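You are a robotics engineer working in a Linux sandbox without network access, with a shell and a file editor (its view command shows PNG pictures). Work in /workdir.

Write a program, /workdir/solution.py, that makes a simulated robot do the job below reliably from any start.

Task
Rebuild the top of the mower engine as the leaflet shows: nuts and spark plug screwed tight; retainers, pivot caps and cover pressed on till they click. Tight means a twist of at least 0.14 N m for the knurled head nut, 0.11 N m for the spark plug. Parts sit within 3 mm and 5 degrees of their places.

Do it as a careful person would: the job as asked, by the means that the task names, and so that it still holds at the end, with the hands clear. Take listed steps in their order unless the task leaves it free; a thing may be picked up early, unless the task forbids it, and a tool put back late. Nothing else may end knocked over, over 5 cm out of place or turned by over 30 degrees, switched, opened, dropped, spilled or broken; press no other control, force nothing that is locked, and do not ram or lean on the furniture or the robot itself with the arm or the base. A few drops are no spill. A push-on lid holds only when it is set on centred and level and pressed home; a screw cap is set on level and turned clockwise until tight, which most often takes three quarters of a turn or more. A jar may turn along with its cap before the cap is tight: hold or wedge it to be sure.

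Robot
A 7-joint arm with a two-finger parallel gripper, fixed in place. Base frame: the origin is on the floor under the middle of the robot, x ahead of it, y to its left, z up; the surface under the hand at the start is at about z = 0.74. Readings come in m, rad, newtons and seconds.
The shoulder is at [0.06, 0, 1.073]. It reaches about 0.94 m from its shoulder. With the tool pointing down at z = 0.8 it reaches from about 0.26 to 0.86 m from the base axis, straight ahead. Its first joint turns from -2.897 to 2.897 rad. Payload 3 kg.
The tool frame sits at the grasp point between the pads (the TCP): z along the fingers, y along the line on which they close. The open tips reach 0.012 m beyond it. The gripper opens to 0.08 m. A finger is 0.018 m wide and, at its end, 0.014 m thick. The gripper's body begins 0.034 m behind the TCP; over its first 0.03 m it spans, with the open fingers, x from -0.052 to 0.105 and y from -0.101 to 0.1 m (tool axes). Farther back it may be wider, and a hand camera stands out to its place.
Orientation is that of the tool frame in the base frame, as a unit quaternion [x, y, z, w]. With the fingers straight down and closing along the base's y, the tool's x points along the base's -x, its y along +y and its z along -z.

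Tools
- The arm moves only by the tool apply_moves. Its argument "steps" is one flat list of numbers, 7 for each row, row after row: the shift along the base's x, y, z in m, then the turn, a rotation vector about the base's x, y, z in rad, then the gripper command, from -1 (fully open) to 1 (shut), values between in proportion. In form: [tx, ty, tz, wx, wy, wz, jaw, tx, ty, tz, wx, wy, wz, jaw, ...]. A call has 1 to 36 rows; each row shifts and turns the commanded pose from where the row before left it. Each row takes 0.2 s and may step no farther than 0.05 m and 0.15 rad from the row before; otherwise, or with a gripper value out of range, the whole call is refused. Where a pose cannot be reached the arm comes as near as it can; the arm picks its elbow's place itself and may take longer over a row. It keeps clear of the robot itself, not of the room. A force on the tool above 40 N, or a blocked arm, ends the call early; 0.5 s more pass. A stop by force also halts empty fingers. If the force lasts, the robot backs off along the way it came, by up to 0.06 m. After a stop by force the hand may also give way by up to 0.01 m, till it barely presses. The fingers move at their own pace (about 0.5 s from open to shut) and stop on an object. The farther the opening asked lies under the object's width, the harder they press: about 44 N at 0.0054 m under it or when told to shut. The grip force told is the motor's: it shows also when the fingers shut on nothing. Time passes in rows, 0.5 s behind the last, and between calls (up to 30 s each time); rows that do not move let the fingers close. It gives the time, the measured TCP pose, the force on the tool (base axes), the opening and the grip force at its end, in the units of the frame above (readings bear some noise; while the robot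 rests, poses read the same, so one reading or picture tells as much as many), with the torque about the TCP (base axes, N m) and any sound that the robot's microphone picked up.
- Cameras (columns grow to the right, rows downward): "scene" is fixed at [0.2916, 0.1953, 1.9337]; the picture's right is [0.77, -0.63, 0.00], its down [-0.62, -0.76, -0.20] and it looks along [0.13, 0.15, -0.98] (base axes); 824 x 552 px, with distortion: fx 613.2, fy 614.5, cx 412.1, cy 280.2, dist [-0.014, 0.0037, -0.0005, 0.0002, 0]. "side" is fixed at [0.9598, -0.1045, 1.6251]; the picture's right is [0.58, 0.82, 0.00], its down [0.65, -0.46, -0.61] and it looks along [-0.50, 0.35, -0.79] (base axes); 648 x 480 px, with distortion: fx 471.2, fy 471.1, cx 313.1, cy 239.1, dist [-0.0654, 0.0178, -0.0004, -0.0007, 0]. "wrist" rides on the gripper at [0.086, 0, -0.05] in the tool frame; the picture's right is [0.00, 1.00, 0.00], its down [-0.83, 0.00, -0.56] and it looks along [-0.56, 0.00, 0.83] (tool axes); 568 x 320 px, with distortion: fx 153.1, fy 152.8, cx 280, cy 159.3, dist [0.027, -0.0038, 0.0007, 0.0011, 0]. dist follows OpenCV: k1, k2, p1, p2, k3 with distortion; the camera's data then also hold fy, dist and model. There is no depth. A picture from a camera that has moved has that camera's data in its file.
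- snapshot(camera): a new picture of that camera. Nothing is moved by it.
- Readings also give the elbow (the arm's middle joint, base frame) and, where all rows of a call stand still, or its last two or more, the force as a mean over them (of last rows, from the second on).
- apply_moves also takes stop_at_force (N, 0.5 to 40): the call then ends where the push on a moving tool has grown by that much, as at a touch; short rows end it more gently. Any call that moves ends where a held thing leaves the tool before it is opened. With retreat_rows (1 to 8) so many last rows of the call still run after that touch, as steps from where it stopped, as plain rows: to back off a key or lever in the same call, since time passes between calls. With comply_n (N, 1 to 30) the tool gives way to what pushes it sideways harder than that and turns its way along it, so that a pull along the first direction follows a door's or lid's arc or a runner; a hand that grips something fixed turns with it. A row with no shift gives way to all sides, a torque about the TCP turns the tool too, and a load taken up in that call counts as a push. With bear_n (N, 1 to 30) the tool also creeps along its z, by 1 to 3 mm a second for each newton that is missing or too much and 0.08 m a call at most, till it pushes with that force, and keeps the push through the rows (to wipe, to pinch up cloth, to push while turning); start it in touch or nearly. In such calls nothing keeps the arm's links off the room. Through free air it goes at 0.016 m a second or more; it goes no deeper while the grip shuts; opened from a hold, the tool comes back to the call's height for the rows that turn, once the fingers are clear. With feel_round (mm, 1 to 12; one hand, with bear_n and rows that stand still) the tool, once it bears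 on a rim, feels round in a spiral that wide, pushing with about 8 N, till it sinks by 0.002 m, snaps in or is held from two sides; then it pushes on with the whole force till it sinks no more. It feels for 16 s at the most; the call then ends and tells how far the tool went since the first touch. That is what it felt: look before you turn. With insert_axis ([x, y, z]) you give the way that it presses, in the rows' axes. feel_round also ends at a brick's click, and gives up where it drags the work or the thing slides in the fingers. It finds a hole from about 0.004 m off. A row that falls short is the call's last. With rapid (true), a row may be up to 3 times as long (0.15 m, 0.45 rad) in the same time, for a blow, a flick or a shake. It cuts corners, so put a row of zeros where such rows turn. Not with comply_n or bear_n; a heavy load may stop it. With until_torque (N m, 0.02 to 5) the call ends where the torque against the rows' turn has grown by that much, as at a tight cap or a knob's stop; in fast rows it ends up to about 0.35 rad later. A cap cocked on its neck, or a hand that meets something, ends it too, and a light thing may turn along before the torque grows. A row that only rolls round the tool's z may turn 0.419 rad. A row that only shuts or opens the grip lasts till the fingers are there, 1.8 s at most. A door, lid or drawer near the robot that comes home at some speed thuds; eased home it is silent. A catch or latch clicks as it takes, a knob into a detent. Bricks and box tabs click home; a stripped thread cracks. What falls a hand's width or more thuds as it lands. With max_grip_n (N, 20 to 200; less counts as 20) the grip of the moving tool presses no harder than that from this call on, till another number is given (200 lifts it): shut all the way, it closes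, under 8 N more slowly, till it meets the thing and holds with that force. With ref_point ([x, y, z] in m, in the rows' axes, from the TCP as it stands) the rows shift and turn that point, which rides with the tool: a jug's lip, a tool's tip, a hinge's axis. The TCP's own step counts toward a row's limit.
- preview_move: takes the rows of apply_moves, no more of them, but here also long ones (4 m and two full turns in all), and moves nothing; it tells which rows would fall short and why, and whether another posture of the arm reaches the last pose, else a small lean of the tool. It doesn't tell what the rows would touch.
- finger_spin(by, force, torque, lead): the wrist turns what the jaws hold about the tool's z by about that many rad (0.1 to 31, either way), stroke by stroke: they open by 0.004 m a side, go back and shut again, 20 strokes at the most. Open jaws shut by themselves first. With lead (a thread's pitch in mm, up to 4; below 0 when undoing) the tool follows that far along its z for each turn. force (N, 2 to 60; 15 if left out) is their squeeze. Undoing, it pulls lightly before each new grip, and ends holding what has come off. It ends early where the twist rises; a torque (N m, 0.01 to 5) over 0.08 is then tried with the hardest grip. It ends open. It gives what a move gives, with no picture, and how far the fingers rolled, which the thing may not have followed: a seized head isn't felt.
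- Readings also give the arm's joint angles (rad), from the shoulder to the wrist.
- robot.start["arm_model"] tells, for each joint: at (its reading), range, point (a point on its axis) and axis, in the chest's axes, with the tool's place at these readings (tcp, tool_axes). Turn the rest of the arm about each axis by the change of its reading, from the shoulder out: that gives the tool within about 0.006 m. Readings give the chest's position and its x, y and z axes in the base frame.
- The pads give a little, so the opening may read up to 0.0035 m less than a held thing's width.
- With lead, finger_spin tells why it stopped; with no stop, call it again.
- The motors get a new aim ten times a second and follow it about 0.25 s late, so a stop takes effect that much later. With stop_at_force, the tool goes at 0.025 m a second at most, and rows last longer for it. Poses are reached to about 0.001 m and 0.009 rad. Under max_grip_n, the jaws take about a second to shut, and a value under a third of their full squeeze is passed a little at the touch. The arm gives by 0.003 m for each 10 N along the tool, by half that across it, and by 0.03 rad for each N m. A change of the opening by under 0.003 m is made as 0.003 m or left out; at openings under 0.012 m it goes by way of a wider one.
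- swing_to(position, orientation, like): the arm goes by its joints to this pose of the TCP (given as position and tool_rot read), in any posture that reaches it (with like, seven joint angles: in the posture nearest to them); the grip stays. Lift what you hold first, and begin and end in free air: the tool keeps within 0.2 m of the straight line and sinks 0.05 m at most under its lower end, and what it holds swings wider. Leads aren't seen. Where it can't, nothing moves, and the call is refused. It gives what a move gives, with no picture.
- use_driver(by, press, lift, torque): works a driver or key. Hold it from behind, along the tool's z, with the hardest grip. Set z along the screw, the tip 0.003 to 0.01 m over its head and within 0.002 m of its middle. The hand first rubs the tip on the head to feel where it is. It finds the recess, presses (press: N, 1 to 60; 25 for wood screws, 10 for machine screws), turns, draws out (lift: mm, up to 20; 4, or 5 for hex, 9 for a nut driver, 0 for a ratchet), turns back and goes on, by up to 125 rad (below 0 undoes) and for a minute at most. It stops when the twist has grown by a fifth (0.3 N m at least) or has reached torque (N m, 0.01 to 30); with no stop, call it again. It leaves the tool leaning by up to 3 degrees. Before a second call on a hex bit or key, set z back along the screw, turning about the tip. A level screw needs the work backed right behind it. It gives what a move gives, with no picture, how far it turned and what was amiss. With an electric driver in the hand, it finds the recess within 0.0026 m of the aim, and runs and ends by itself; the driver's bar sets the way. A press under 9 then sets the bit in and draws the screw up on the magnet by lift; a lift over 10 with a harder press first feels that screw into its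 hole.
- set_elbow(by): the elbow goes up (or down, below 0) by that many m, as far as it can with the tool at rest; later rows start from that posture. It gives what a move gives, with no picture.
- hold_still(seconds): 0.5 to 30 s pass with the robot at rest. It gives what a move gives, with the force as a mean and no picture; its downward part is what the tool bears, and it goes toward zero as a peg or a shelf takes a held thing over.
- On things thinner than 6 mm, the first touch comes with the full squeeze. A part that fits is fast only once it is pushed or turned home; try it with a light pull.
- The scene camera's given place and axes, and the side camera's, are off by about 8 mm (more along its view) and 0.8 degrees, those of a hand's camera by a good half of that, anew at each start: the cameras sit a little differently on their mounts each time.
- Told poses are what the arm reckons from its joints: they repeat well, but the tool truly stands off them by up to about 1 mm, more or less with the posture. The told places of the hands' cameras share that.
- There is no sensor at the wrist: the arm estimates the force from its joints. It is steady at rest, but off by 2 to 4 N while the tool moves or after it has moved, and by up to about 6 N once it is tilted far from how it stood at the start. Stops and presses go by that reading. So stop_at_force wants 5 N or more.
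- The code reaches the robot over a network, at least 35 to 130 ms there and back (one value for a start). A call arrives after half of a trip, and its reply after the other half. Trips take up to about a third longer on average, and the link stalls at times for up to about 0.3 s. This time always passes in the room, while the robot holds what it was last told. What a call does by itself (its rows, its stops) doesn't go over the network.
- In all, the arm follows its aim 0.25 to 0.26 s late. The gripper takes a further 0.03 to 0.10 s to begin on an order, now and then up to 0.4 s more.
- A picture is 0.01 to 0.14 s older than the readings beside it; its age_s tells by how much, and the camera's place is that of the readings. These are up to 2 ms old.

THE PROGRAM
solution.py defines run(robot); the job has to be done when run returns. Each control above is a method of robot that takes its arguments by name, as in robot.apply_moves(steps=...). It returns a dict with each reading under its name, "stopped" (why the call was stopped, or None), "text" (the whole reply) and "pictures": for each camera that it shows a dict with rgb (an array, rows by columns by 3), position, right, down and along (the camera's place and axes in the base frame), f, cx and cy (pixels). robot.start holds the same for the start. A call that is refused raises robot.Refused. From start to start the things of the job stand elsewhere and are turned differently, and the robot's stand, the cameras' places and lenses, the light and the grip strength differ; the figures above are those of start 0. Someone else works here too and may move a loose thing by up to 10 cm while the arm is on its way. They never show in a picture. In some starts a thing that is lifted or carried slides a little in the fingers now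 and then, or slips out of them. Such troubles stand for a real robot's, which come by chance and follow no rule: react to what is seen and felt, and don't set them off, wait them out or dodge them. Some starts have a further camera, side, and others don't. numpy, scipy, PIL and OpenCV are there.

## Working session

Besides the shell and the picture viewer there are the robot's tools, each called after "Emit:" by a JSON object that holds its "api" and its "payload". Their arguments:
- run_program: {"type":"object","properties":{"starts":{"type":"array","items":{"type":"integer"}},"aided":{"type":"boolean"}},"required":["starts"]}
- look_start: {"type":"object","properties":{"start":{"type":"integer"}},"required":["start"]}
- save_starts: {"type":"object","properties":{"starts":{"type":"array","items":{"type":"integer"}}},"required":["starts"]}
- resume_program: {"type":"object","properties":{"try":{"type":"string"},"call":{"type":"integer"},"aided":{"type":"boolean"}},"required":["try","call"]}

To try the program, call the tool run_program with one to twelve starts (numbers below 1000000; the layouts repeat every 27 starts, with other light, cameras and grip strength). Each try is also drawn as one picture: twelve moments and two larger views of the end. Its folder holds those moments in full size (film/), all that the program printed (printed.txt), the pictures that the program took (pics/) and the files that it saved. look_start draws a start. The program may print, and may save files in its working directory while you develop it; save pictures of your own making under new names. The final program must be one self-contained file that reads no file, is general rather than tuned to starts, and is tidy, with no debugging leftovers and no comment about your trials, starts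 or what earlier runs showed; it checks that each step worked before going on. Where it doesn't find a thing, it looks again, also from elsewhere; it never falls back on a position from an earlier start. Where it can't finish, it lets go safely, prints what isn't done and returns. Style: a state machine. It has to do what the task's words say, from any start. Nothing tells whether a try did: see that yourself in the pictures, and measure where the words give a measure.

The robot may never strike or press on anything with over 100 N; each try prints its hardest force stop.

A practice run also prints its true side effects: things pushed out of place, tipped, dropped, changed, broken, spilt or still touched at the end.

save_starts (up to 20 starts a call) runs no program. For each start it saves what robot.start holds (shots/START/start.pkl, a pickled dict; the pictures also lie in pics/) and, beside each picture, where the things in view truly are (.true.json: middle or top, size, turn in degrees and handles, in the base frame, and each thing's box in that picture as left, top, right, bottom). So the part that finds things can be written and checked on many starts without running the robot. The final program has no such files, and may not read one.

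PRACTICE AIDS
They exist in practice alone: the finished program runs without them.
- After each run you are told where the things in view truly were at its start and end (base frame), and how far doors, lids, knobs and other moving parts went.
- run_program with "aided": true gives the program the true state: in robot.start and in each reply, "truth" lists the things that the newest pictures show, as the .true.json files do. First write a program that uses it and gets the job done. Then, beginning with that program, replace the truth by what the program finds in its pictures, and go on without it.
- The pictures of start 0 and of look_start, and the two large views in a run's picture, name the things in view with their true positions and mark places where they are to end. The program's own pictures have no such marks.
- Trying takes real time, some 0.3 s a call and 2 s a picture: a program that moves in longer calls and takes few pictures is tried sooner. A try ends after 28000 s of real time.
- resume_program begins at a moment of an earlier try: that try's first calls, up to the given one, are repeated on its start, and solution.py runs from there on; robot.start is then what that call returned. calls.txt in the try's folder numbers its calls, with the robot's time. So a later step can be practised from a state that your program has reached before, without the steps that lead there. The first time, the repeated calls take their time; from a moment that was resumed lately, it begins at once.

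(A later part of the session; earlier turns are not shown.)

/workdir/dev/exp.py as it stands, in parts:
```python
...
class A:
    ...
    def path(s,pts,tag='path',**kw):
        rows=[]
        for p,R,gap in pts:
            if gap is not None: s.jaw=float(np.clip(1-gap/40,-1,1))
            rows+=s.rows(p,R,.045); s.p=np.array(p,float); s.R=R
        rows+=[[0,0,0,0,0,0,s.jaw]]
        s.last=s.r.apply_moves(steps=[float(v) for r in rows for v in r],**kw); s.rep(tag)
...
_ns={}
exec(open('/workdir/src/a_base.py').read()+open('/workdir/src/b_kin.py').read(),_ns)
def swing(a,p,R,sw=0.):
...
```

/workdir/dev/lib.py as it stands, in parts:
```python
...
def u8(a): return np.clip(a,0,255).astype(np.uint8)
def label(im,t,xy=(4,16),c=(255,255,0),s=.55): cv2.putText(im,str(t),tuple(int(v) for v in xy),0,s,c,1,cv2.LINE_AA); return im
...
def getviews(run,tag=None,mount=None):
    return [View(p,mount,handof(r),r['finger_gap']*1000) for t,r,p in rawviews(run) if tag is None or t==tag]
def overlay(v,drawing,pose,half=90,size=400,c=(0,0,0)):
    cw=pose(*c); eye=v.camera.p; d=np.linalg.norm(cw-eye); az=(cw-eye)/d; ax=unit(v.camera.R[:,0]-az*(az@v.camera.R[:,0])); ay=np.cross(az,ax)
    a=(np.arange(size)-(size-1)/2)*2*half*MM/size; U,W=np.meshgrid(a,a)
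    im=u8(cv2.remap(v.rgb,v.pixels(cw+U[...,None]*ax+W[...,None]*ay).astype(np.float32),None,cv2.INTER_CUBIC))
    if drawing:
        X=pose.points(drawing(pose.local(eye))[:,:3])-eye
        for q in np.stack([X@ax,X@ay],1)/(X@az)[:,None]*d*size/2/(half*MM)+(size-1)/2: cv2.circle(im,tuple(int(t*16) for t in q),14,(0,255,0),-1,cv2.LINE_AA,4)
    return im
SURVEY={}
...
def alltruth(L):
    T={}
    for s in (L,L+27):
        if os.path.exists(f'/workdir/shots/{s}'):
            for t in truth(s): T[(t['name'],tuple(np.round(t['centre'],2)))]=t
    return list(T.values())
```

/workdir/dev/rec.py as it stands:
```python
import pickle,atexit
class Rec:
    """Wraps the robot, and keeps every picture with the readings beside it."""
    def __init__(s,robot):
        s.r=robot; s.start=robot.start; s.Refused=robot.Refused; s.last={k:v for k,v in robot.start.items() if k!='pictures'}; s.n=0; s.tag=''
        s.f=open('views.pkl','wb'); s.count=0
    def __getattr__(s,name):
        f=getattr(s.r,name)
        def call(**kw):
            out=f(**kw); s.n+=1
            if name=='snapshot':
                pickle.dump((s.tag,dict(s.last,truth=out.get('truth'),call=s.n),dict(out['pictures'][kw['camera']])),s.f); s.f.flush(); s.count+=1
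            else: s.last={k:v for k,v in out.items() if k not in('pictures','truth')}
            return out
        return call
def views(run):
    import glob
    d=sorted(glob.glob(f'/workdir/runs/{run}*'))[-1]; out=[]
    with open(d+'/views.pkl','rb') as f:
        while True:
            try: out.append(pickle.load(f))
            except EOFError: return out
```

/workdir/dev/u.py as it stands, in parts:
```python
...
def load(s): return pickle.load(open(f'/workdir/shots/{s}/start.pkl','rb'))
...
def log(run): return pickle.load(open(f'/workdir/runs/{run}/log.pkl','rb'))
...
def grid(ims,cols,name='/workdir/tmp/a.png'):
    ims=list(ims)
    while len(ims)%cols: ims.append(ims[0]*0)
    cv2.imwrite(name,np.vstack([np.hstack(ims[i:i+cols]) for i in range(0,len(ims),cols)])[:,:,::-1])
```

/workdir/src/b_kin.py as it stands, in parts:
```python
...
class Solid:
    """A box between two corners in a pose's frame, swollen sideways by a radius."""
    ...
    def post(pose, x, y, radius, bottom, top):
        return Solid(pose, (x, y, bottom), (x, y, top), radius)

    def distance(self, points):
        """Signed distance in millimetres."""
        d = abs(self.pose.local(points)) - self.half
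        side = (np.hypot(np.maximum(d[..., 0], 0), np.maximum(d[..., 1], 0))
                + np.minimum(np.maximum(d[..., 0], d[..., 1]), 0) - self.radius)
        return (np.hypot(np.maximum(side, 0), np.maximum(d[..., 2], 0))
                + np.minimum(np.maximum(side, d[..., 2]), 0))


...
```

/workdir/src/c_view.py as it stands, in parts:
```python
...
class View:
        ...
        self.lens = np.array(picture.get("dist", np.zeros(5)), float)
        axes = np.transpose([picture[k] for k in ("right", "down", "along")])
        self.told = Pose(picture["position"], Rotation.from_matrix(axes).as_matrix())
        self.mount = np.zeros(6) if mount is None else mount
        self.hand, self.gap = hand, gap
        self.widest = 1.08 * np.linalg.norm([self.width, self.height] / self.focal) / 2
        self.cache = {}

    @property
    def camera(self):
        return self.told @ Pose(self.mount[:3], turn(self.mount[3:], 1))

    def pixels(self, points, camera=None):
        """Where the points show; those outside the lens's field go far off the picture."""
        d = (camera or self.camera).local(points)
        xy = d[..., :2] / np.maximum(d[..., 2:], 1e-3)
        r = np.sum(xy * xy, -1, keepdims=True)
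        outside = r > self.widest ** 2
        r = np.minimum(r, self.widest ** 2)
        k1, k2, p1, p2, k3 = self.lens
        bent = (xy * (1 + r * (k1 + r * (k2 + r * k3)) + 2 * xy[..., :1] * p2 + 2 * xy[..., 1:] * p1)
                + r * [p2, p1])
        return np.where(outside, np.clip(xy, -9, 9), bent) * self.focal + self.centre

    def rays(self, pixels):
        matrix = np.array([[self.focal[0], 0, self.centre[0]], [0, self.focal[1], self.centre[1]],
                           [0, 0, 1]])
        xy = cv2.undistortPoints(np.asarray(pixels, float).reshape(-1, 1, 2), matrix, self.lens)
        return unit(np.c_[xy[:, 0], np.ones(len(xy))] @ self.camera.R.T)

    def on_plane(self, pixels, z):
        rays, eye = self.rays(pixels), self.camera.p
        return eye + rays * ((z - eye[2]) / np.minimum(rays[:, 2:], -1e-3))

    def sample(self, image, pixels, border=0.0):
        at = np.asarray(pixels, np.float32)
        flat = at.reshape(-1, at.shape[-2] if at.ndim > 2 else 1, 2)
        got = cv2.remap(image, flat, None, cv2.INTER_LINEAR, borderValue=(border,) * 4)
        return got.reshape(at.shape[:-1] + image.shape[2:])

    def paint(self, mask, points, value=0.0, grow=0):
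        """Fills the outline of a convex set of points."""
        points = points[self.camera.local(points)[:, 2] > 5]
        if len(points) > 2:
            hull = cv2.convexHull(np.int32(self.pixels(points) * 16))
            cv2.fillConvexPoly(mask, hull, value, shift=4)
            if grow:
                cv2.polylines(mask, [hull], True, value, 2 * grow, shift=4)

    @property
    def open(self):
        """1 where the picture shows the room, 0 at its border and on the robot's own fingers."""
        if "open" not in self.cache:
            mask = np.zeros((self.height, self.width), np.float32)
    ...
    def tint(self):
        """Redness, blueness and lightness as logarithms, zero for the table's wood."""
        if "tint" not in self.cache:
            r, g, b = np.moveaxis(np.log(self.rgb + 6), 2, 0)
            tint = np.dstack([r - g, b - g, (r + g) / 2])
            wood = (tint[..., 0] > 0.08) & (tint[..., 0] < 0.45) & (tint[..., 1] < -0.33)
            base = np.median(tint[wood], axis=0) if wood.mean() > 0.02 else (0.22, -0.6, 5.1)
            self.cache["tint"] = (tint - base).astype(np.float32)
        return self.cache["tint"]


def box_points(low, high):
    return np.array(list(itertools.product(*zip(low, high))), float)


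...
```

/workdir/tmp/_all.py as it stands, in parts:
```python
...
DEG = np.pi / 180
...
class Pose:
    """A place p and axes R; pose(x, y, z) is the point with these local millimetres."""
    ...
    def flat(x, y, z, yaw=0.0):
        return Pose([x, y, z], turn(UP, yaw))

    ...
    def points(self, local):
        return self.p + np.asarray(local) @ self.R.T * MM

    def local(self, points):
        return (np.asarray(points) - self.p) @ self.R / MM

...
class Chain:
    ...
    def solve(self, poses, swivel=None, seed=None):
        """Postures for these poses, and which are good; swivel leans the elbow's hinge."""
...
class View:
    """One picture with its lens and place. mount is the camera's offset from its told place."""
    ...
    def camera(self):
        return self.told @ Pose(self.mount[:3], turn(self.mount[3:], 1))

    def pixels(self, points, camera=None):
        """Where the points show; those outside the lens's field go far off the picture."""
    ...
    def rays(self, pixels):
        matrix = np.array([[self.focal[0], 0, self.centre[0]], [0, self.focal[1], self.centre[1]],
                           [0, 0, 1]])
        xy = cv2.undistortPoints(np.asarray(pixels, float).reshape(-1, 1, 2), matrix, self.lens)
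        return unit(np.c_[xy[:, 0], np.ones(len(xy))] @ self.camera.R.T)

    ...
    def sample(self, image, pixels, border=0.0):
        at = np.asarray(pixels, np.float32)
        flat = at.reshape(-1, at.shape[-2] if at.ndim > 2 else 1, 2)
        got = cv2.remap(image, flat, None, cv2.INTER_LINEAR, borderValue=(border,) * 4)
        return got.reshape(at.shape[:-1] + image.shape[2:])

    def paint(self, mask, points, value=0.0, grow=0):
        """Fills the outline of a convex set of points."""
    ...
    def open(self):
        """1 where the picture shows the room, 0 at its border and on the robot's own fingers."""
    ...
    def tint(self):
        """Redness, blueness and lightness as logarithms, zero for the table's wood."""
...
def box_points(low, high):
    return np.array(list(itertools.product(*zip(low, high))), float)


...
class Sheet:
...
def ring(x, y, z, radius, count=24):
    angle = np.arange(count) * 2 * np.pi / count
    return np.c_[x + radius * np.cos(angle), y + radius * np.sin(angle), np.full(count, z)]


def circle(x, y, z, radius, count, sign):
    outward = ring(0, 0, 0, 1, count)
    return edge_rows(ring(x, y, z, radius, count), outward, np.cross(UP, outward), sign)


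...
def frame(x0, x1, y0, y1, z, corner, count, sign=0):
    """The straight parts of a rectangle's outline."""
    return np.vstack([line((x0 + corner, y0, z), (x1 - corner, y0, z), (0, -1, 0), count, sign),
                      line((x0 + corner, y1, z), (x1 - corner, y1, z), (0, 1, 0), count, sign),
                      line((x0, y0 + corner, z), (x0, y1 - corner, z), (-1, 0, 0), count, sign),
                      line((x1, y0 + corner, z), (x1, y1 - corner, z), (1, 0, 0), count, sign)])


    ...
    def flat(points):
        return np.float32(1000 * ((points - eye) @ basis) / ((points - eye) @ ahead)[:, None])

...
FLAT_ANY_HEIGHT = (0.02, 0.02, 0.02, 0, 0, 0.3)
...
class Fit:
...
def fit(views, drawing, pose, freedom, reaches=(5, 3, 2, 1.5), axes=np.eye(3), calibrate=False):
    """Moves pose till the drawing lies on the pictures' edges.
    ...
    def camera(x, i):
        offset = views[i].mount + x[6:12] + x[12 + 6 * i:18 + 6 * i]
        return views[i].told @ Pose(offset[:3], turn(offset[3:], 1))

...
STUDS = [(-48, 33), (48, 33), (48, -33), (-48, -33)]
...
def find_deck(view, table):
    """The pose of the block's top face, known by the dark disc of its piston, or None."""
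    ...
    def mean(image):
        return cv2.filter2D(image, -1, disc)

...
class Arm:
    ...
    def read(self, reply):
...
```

View /workdir/tmp/a.png

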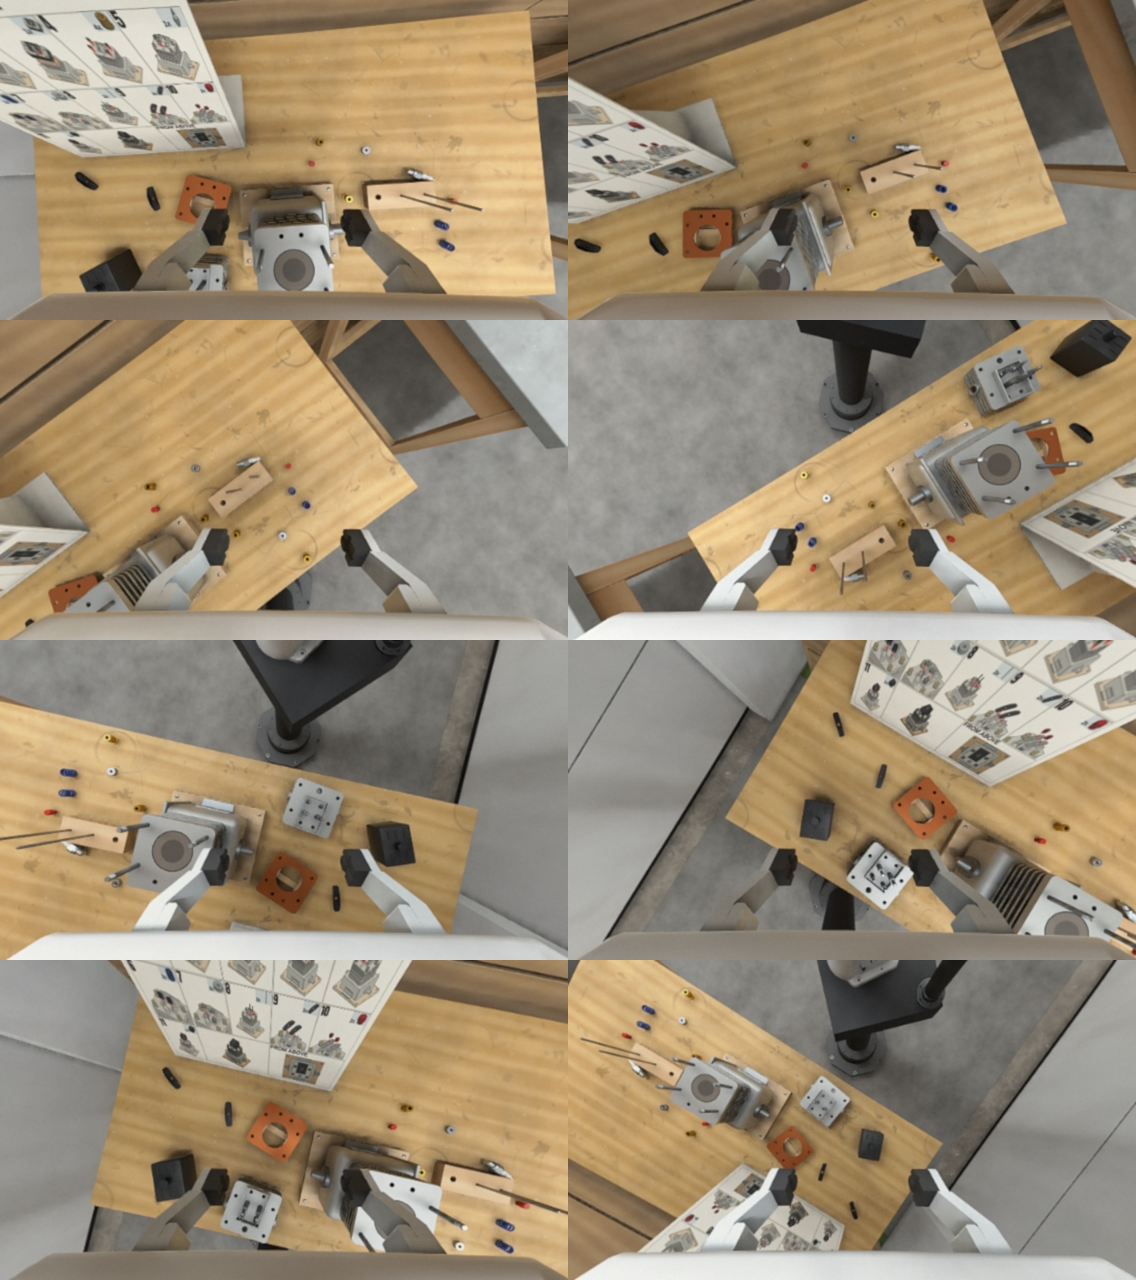

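```bash
cd /workdir && cat > dev/calall.py <<'E'
import sys; sys.path.insert(0,'/workdir/dev')
from lib import *
out={}
for L in range(27):
    O=getviews(SURVEY[L],'over'); deck=find_deck(O[-1],.74); V=getviews(SURVEY[L],'cal')
    # per-view start: each picture alone first
    f=fit(V,deck_drawing,deck,FLAT_ANY_HEIGHT,(10,8,6,4,3,2,1.5),calibrate=True)
    n=0
    while f.match<0.75 and n<3:
        for v in V: v.mount=f.mount
        f=fit(V,deck_drawing,f.pose,FLAT_ANY_HEIGHT,(12,8,6,4,3,2,1.5),calibrate=True); n+=1
    print(L,len(V),n,f.pose.p.round(4),round(f.pose.yaw/DEG,2),round(f.match,2),(f.mount*1000).round(1))
    out[L]=(f.pose.p,f.pose.R,f.mount)
pickle.dump(out,open('/workdir/tmp/cal.pkl','wb'))
E
python dev/calall.py
```

```text
0 5 0 [0.4868 0.4145 0.9005] -45.26 0.91 [  4.6  -2.7  -0.6 -12.   -6.3  -8.5]
1 5 0 [0.5373 0.2004 0.8993] -90.09 0.91 [-0.7 -3.6  3.4 -6.4  7.3 -1.6]
2 5 0 [0.6863 0.     0.8996] -90.08 0.91 [ 4.7  4.  -1.   5.9  1.9 -3.5]
3 5 0 [0.45   0.4502 0.8996] -45.12 0.89 [ 2.3 -3.3  9.4  1.4 -0.6  5.5]
4 5 0 [0.379  0.3793 0.9009] -44.95 0.88 [ 0.4  0.8  1.   1.4 -6.5 -4. ]
5 5 0 [ 0.6867 -0.0999  0.8993] -89.94 0.89 [-1.2  1.6 -3.9  3.7  4.2  2.9]
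6 5 0 [0.414  0.3445 0.8993] -44.62 0.91 [ 1.3 -3.1 -0.3 -2.9  3.  -4.8]
7 5 0 [0.3081 0.4505 0.8996] -44.81 0.9 [ 2.  -1.9 -4.6 -3.7  2.4 -2.2]
8 5 0 [0.4367 0.4004 0.8998] -90.11 0.9 [ 1.   2.3  4.1 -6.3  0.2  4. ]
9 5 1 [ 0.4865 -0.05    0.8994] -90.04 0.9 [ 2.3  4.3  7.9 -5.6 -2.3  2.6]
10 5 0 [ 0.437  -0.3008  0.9001] -90.18 0.9 [ 1.2 -1.5 -6.4 -5.  -6.8 -6.4]
11 5 0 [0.5562 0.4148 0.8988] -44.91 0.88 [-3.8  0.1  0.  -8.3  0.5 -3.5]
12 5 0 [ 0.6864 -0.0506  0.9005] -90.2 0.91 [ 2.8 -2.2 -8.2 -0.3 -2.7  0.4]
13 5 0 [0.3802 0.5201 0.8996] -44.92 0.91 [ 1.5 -6.7 -0.6 -5.9 10.4  3.7]
14 5 0 [0.4491 0.4508 0.8988] -44.96 0.91 [ 4.2  5.2 -5.7 -3.6  2.9  9.9]
15 5 0 [0.3802 0.3799 0.8993] -45.06 0.84 [ 0.3 -2.2  2.1  4.9  0.6 -0.7]
16 5 0 [0.3809 0.4505 0.9001] -44.68 0.9 [ 2.6 -1.4 -4.5 -8.6  4.1 -7.7]
17 5 0 [0.4514 0.4493 0.8992] -45.04 0.91 [ 1.4 -0.6 -0.8 -1.9  3.8 -7.4]
18 5 0 [ 0.6364 -0.1005  0.8996] -90.08 0.91 [-3.8 -2.8  1.8 -1.3  8.   4. ]
19 5 0 [ 0.3793 -0.3805  0.9002] -135.08 0.93 [-0.6  0.7 -0.2 -9.7  1.2 -4.7]
20 5 0 [0.4509 0.3091 0.9   ] -45.06 0.91 [ 0.8  1.4  1.8 -2.5 -1.4 -5.4]
21 5 0 [0.4863 0.3434 0.8989] -44.76 0.9 [-3.  -1.9 -8.8  3.  -2.  -3.9]
22 5 0 [0.3086 0.4501 0.9   ] -45.03 0.93 [-6.5 -3.8 -3.4 -4.3 -1.3 -2.3]
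23 5 0 [0.3798 0.4499 0.8996] -44.95 0.91 [-6.3  0.3  1.1 -5.9  3.3 -5.5]
24 5 0 [0.3813 0.4505 0.8993] -44.96 0.86 [-1.3  2.6 -6.3 -8.1  0.9  0. ]
25 5 0 [0.4362 0.2997 0.8998] -90.09 0.92 [ 3.3  0.1 -1.  -0.1 12.8  1.6]
26 5 0 [0.4856 0.4151 0.8996] -44.97 0.91 [ 2.2 -5.8  3.8  4.8 -2.4  4.5]
```

```bash
cd /workdir && cat >> dev/lib.py <<'E'
def calib(L):
    p,R,m=pickle.load(open('/workdir/tmp/cal.pkl','rb'))[L]; return Pose(p,R),m
def survey(L,tags=('survey','over')):
    deck,m=calib(L); return deck,[v for t in tags for v in getviews(SURVEY[L],t,m)]
def plane(deck,x0,x1,y0,y1,z,step):
    X,Y=np.meshgrid(np.arange(x0,x1,step),np.arange(y1,y0,-step)); return deck.points(np.stack([X,Y,X*0+z],-1))
E
python - <<'E'
import sys; sys.path.insert(0,'dev')
from lib import *
import warnings; warnings.simplefilter('ignore')
ims=[]
for L in (21,12,18,10):
    deck,V=survey(L)
    P=plane(deck,-700,700,-300,600,-152,2.0)
    S=[]
    for v in V:
        px=v.pixels(P); c=v.sample(v.rgb,px); o=v.sample(v.open,px)
        c[o<.99]=np.nan; S.append(c)
    ims.append(label(u8(np.nan_to_num(np.nanmedian(S,0))),L))
grid(ims,2)
E
```

```text
(no output)
```

View /workdir/tmp/a.png

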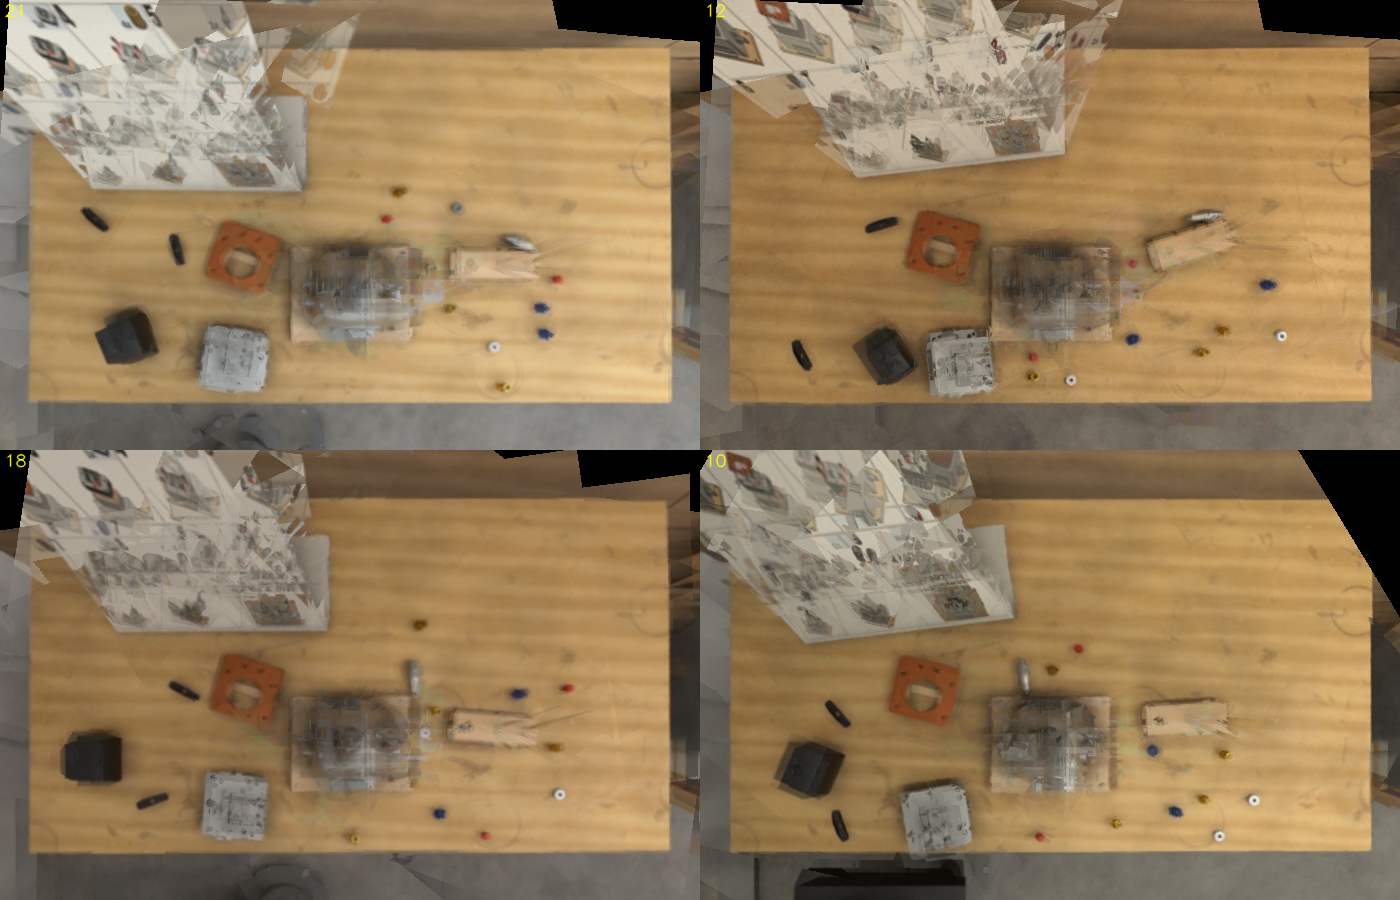

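```bash
cd /workdir && python - <<'E'
import sys; sys.path.insert(0,'dev')
from lib import *
deck,V=survey(18)
ims=[]
boxes=[((-122,-84,-160),(122,108,-148)),((-78,-68,-148),(90,78,-50)),((-62,-52,-50),(62,72,0)),((-115,-8,-113),(130,18,-87))]
def wire(im,v,pose,lo,hi,s=2):
    B=box_points(lo,hi)
    for i in range(8):
        for j in range(i):
            if (B[i]!=B[j]).sum()==1:
                P=v.pixels(pose.points(B[i]+np.linspace(0,1,10)[:,None]*(B[j]-B[i])))*s+(s-1)/2
                cv2.polylines(im,[np.int32(P*16)],False,(0,255,0),1,cv2.LINE_AA,4)
for k in (1,3,5,7):
    v=V[k]; im=cv2.resize(u8(v.rgb),None,fx=1.5,fy=1.5,interpolation=cv2.INTER_CUBIC)
    for lo,hi in boxes: wire(im,v,deck,lo,hi,1.5)
    ims.append(im)
grid(ims,2)
E
```

```text
(no output)
```

View /workdir/tmp/a.png

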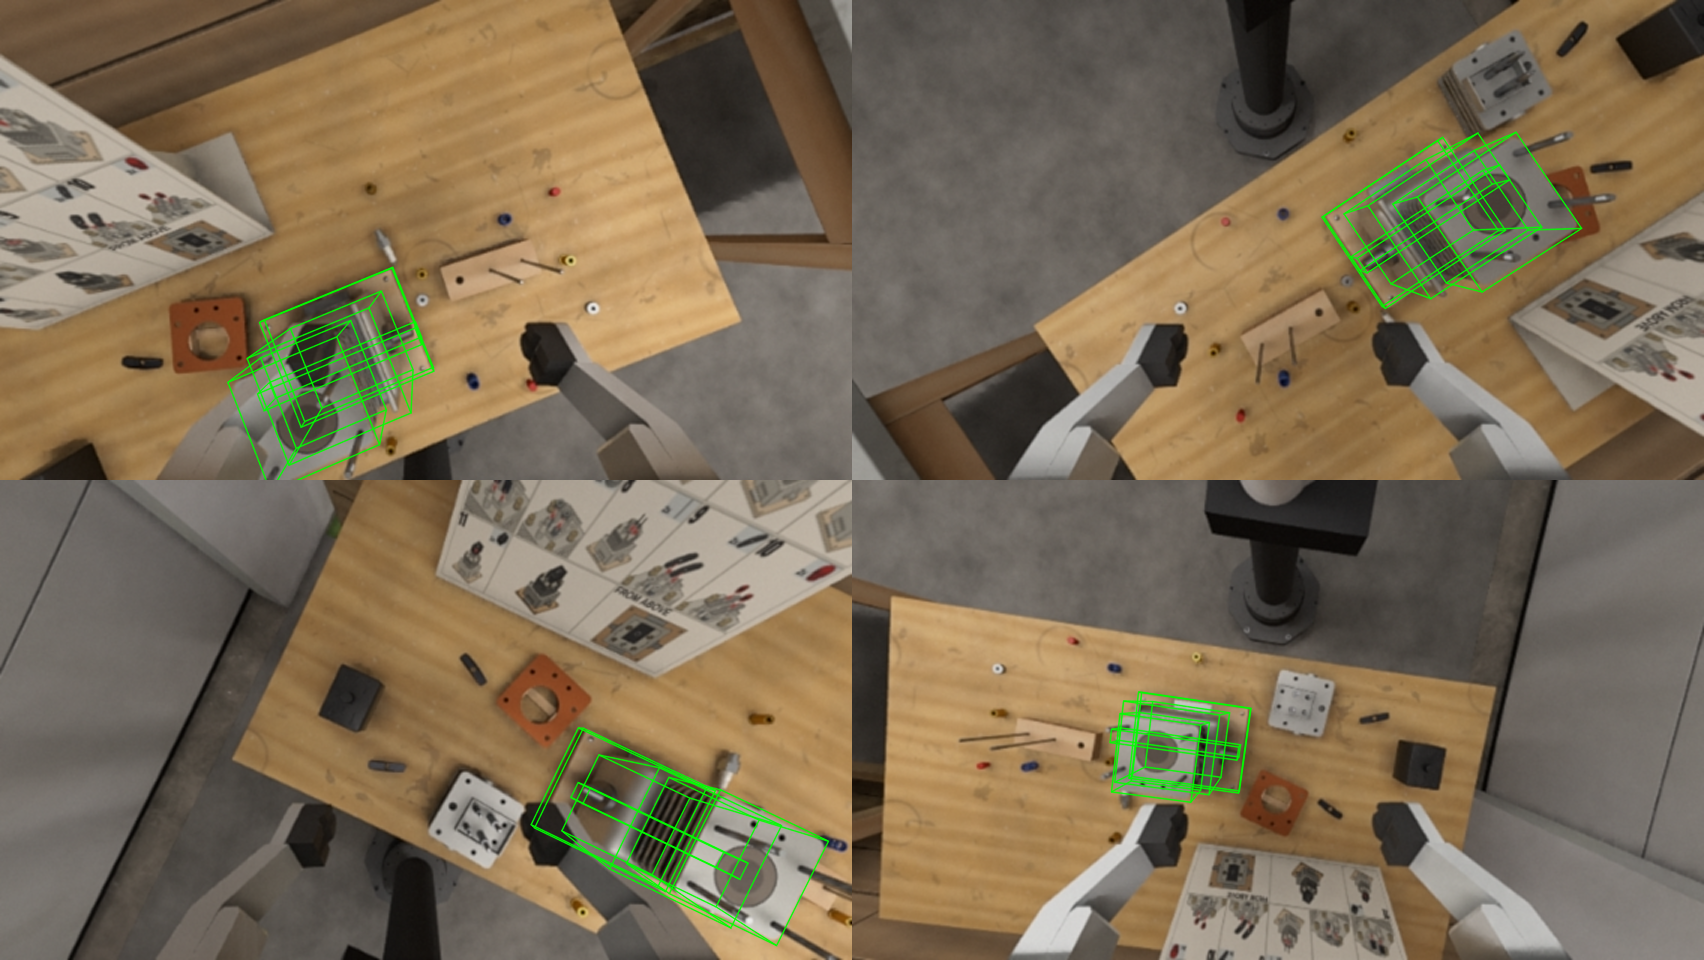

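```bash
cd /workdir && python - <<'E'
import sys; sys.path.insert(0,'dev')
from lib import *
deck,m=calib(3)
s=load(3)
ims=[cv2.resize(s['pictures']['scene']['rgb'],(716,480)),cv2.resize(s['pictures']['side']['rgb'],(648,480))]
a=np.hstack(ims)
V=getviews(SURVEY[3],'cal',m)
b=np.hstack([u8(V[k].rgb) for k in (0,2)]); b=cv2.resize(b,(a.shape[1],int(b.shape[0]*a.shape[1]/b.shape[1])))
cv2.imwrite('tmp/a.png',np.vstack([a,b])[:,:,::-1])
E
```

```text
(no output)
```

View /workdir/tmp/a.png

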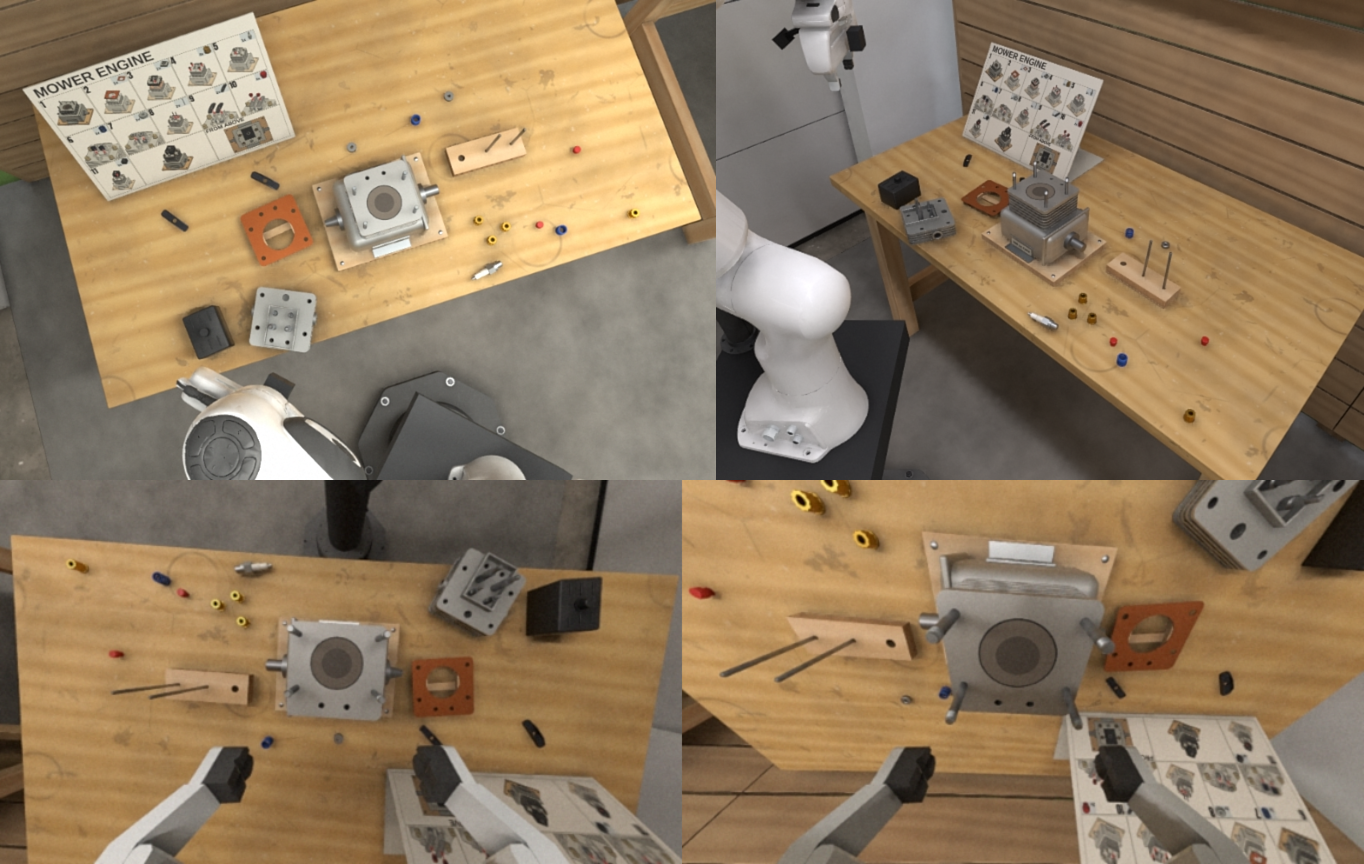

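```bash
cd /workdir && python - <<'E'
import sys; sys.path.insert(0,'dev')
from lib import *
deck,m=calib(3)
s=load(3); A=View(s['pictures']['scene']); B=View(s['pictures']['side'])
print(A.width,A.height,B.width,B.height)
for v in (A,B):
    f=fit([v],deck_drawing,deck,(0,)*6,(12,8,6,4,3,2,1.5),calibrate=True); print(f.match,f.mount.round(4))
    if f.match>.5: v.mount=f.mount
ka=np.array([A.width/716,A.height/480]); kb=np.array([B.width/648,B.height/480])
P=[]
for a,b in (((22,89),(274,43)),((254,12),(388,80)),((296,136),(345,180)),((107,201),(246,137))):
    M=np.zeros((3,3)); r=np.zeros(3)
    for v,p in ((A,a*ka),(B,b*kb)):
        d=v.rays([p])[0]; Q=np.eye(3)-np.outer(d,d); M+=Q; r+=Q@v.camera.p
    X=np.linalg.solve(M,r); P.append(deck.local(X)); print(deck.local(X).round(0), X[2].round(3))
P=np.array(P); print(np.linalg.norm(P-np.roll(P,1,0),axis=1))
E
```

```text
824 552 648 480
0.14814814814814814 [-0.0067  0.0055 -0.0301 -0.0002 -0.004   0.0078]
0.7870370370370371 [ 0.0023 -0.0025  0.003   0.0036  0.0008  0.0114]
[-554.  381.   98.] 0.997
[-121.  394.  105.] 1.005
[-116.  233. -133.] 0.766
[-548.  232. -170.] 0.729
[307.0966115  433.04357229 288.03159576 432.99178935]
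```

```bash
cd /workdir && cat > dev/stats.py <<'E'
import sys; sys.path.insert(0,'/workdir/dev')
from lib import *
import warnings; warnings.simplefilter('ignore')
boxes=[((-122,-84,-160),(122,108,-148)),((-78,-68,-148),(90,78,-50)),((-62,-52,-50),(62,72,0)),((-115,-8,-113),(130,18,-87))]+[((x-4,y-4,0),(x+4,y+4,44)) for x,y in STUDS]
D={}; base=[]
for L in range(27):
    deck,V=survey(L)
    for v in V:
        v.free=v.open.copy()
        for lo,hi in boxes: v.paint(v.free,deck.points(box_points(lo,hi)),grow=1)
    b=[]
    for v in V:
        r,g,bl=np.log(v.rgb[100,100]+6); b.append(np.array([r-g,bl-g,(r+g)/2])-v.tint[100,100])
    base.append(np.r_[np.mean(b,0),np.std(b,0)])
    for t in alltruth(L):
        n=t['name']; c=Pose.flat(*t['centre'],t['yaw']*DEG)
        if 'rod' in n: continue
        if 'gasket' in n: P=c.points(ring(0,-10,0,45,12))
        elif 'cylinder' in n: P=c.points(ring(0,0,-6,45,12))
        elif 'rocker' in n or 'plug' in n: P=c.points(np.c_[np.zeros(9),np.linspace(-22,22,9),np.zeros(9)])
        elif 'cover' in n: P=c.points(ring(0,0,0,20,12))
        else: P=c.points(np.vstack([ring(0,0,0,5,8),[[0,0,0]]]))
        for v in V:
            px=v.pixels(P)
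            if v.sample(v.free,px).min()>.99: D.setdefault(n,[]).append(np.r_[v.sample(v.tint,px).mean(0),L])
    P=deck.points(np.c_[np.random.uniform(150,600,200),np.random.uniform(250,450,200),np.full(200,-160)])
    for v in V:
        px=v.pixels(P); k=v.sample(v.free,px)>.99
        D.setdefault('wood',[]).extend(np.c_[v.sample(v.tint,px)[k],np.full(k.sum(),L)])
np.set_printoptions(precision=2,suppress=True,linewidth=200)
print(np.min(base,0),np.max(base,0))
for n,d in D.items():
    d=np.array(d); print(f'{n:22}',len(d),*[np.percentile(d[:,k],[1,10,50,90,99]) for k in range(3)])
import matplotlib
E
python dev/stats.py
```

```text
[ 0.18 -0.49  4.92  0.    0.    0.03] [ 0.27 -0.37  5.29  0.    0.01  0.08]
copper head gasket     110 [0.34 0.35 0.38 0.42 0.44] [-0.28 -0.25 -0.18 -0.16 -0.14] [-0.76 -0.66 -0.34 -0.16 -0.04]
cylinder head          116 [-0.22 -0.21 -0.21 -0.2  -0.19] [0.35 0.36 0.38 0.39 0.39] [-0.44 -0.34 -0.1   0.02  0.11]
valve spring           293 [-0.54 -0.47 -0.32 -0.15 -0.09] [0.44 0.58 0.78 0.91 0.96] [-1.57 -1.35 -1.1  -0.8  -0.59]
rocker arm             302 [-0.19 -0.18 -0.15 -0.09 -0.02] [0.17 0.29 0.36 0.4  0.43] [-1.6  -1.44 -1.19 -0.88 -0.56]
knurled head nut       544 [-0.08 -0.03  0.1   0.2   0.26] [-1.17 -0.94 -0.7  -0.43 -0.21] [-0.74 -0.55 -0.29 -0.05  0.05]
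spark plug             158 [-0.22 -0.21 -0.19 -0.17 -0.14] [0.29 0.32 0.36 0.38 0.41] [-0.22 -0.05  0.11  0.28  0.39]
spring retainer        299 [-0.23 -0.22 -0.2  -0.13 -0.08] [0.2  0.28 0.37 0.4  0.43] [-0.54 -0.39 -0.03  0.23  0.34]
red pivot cap          135 [0.36 0.44 0.6  0.78 0.83] [-0.16 -0.04  0.08  0.16  0.19] [-0.75 -0.61 -0.45 -0.29 -0.19]
wood                   26412 [-0.03 -0.01  0.    0.02  0.04] [-0.09 -0.06 -0.02  0.01  0.04] [-0.1  -0.02  0.05  0.13  0.18]Traceback (most recent call last):
  File "/workdir/dev/stats.py", line 34, in <module>
    import matplotlib
ModuleNotFoundError: No module named 'matplotlib'
```

```bash
cd /workdir && sed -i 's/else (0.22, -0.6, 5.1)/else (0.22, -0.43, 5.1)/; s/(tint\[..., 0\] > 0.08) \& (tint\[..., 0\] < 0.45) \& (tint\[..., 1\] < -0.33)/(tint[..., 0] > 0.12) \& (tint[..., 0] < 0.35) \& (tint[..., 1] < -0.33)/' src/c_view.py && grep -n "wood" src/c_view.py && python - <<'E'
import sys; sys.path.insert(0,'dev')
from lib import *
np.set_printoptions(precision=2,suppress=True,linewidth=200)
D=[];ims=[]
for L in range(27):
    deck,V=survey(L)
    r=[np.array(t['centre']) for t in alltruth(L) if 'rod' in t['name']]
    r.sort(key=lambda p:deck.local(p)[0]); d=r[1]-r[0]
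    H=Pose.flat(r[0][0],r[0][1],.74,np.arctan2(d[1],d[0]))
    P=H.points([[x,y,23] for x in (-30,25,72) for y in (-15,15)])
    for v in V:
        px=v.pixels(P)
        if v.sample(v.open,px).min()>.99: D.append(np.median(v.sample(v.tint,px),0))
    if L<6:
        v=min(V,key=lambda v:np.linalg.norm(v.camera.p-H.p))
        ims.append(overlay(v,lambda e:np.vstack([frame(-80,80,-30,30,23,0,10),circle(-55,0,23,7,8,1)]),H,130,400,(0,0,23)))
D=np.array(D); print(*[np.percentile(D[:,k],[5,25,50,75,95]) for k in range(3)])
grid(ims,3)
E
```

```text
78:        """Redness, blueness and lightness as logarithms, zero for the table's wood."""
82:            wood = (tint[..., 0] > 0.12) & (tint[..., 0] < 0.35) & (tint[..., 1] < -0.33)
83:            base = np.median(tint[wood], axis=0) if wood.mean() > 0.02 else (0.22, -0.43, 5.1)
[-0.08 -0.04 -0.04 -0.03 -0.02] [0.12 0.14 0.15 0.16 0.18] [-0.01  0.09  0.15  0.19  0.24]
```

View /workdir/tmp/a.png

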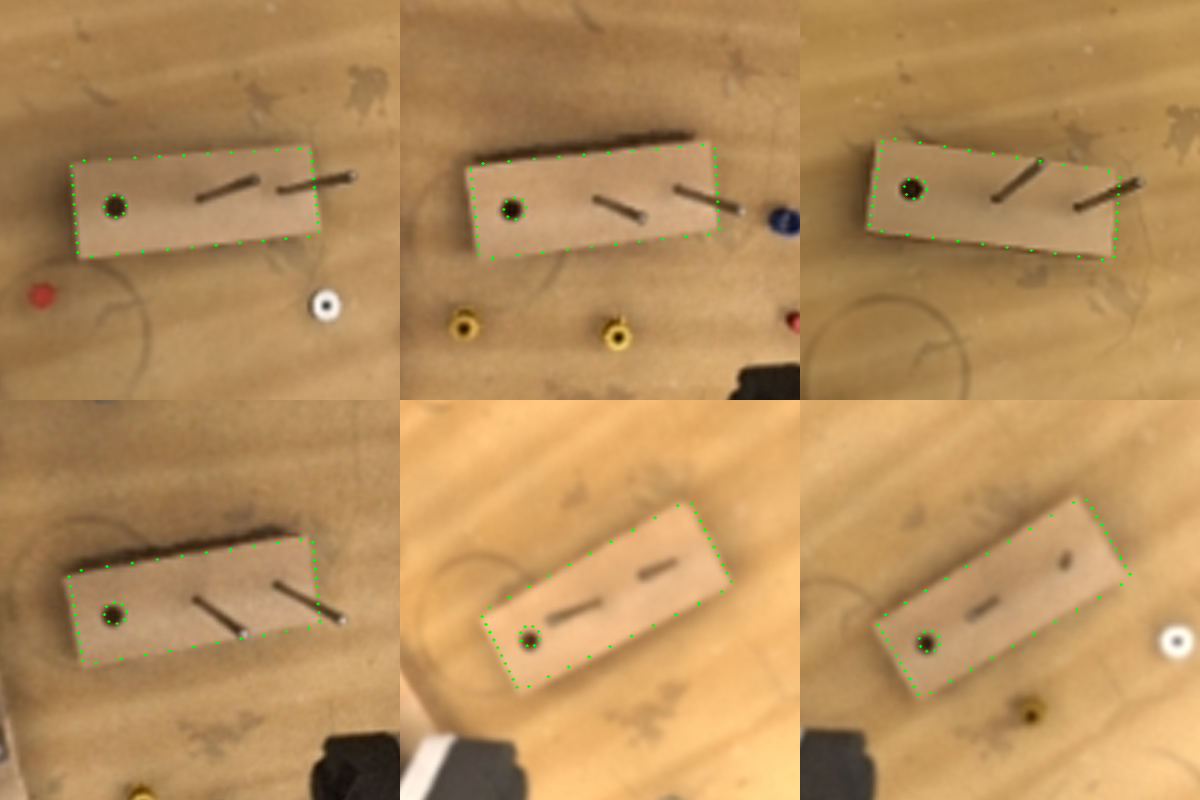

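```bash
cd /workdir && python - <<'E'
s=open('src/c_view.py').read()
old=s[s.index("    @property\n    def tint"):s.index("def box_points")]
new='''    @property
    def tint(self):
        """Redness, blueness and lightness as logarithms, zero for the table's wood."""
        if "tint" not in self.cache:
            r, g, b = np.moveaxis(np.log(self.rgb + 6), 2, 0)
            tint = np.dstack([r - g, b - g, (r + g) / 2])
            wood = (tint[..., 0] > 0.12) & (tint[..., 0] < 0.35) & (tint[..., 1] < -0.33)
            base = np.median(tint[wood], axis=0) if wood.mean() > 0.02 else (0.22, -0.43, 5.1)
            self.cache["tint"] = (tint - base).astype(np.float32)
        return self.cache["tint"]

    def coloured(self, *names):
        """1 where the nearest of the COLOURS is one of these."""
        if "colour" not in self.cache:
            self.cache["colour"] = np.argmin([np.sum(((self.tint - tint) * [1, 1, 0.3]) ** 2, -1)
                                              for tint in COLOURS.values()], 0)
        return np.float32([name in names for name in COLOURS])[self.cache["colour"]]

    def clear_of(self, solids):
        """Like open, but also 0 where one of the solids stands in the way."""
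        mask = self.open.copy()
        for solid in solids:
            self.paint(mask, solid.corners(), grow=1)
        return mask


COLOURS = {"wood": (0, 0, 0), "shade": (0.02, -0.02, -0.6), "pale": (-0.04, 0.16, 0.05),
           "grey": (-0.2, 0.36, 0), "black": (-0.16, 0.35, -1.2), "blue": (-0.32, 0.72, -1.1),
           "brass": (0.08, -0.5, -0.3), "copper": (0.36, -0.2, -0.35), "red": (0.5, 0.06, -0.45)}


'''
s=s.replace(old,new)
old=s[s.index("    def paint"):s.index("    @property\n    def open")]
new='''    def paint(self, mask, points, value=0.0, grow=0):
        """Fills the outline of a convex set of points."""
        a, b = np.triu_indices(len(points), 1)
        share = np.linspace(0, 1, 9)[:, None, None]
        points = (points[a] * share + points[b] * (1 - share)).reshape(-1, 3)
        points = points[self.camera.local(points)[:, 2] > 5]
        if len(points) > 2:
            hull = cv2.convexHull(np.int32(self.pixels(points) * 16))
            cv2.fillConvexPoly(mask, hull, value, shift=4)
            if grow:
                cv2.polylines(mask, [hull], True, value, 2 * grow, shift=4)

'''
s=s.replace(old,new)
s=s.replace("np.where(outside, np.clip(xy, -9, 9), bent)","np.where(outside, xy / np.maximum(1, abs(xy).max(-1, keepdims=True) / 20), bent)")
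s+='''
'''
open('src/c_view.py','w').write(s.rstrip('\n')+'\n\n\n')
s=open('src/b_kin.py').read()
s=s.replace('''    def distance(self, points):''','''    def corners(self):
        half = self.half + [self.radius, self.radius, 0]
        return self.pose.points(box_points(-half, half))

    def distance(self, points):''')
open('src/b_kin.py','w').write(s)
E
cat > dev/det.py <<'E'
import sys; sys.path.insert(0,'/workdir/dev')
from lib import *
def block_solids(deck):
    return [Solid(deck,(-122,-84,-160),(122,108,-148)),Solid(deck,(-68,-58,-148),(80,68,-50),10),Solid(deck,(-52,-42,-50),(52,62,0),10),
            Solid(deck,(-115,-8,-113),(130,18,-87))]+[Solid.post(deck,x,y,4,0,44) for x,y in STUDS]
ims=[]
PAL=np.array([(200,160,90),(120,90,50),(240,200,170),(200,200,200),(20,20,20),(0,0,255),(255,255,0),(200,90,30),(255,0,0)],np.float32)
for L in map(int,sys.argv[1:]):
    deck,V=survey(L)
    P=plane(deck,-700,700,-300,600,-152,2.0)
    S=0;W=1e-9
    for v in V:
        px=v.pixels(P); w=v.sample(v.clear_of(block_solids(deck)),px)/np.sum((P-v.camera.p)**2,-1)**1.5; v.coloured('wood')
        S=S+v.sample(PAL[v.cache['colour']],px)*w[...,None]; W=W+w
    ims.append(label(u8(S/W[...,None]),L))
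grid(ims,2)
E
python dev/det.py 21 12 18 10
```

```text
(no output)
```

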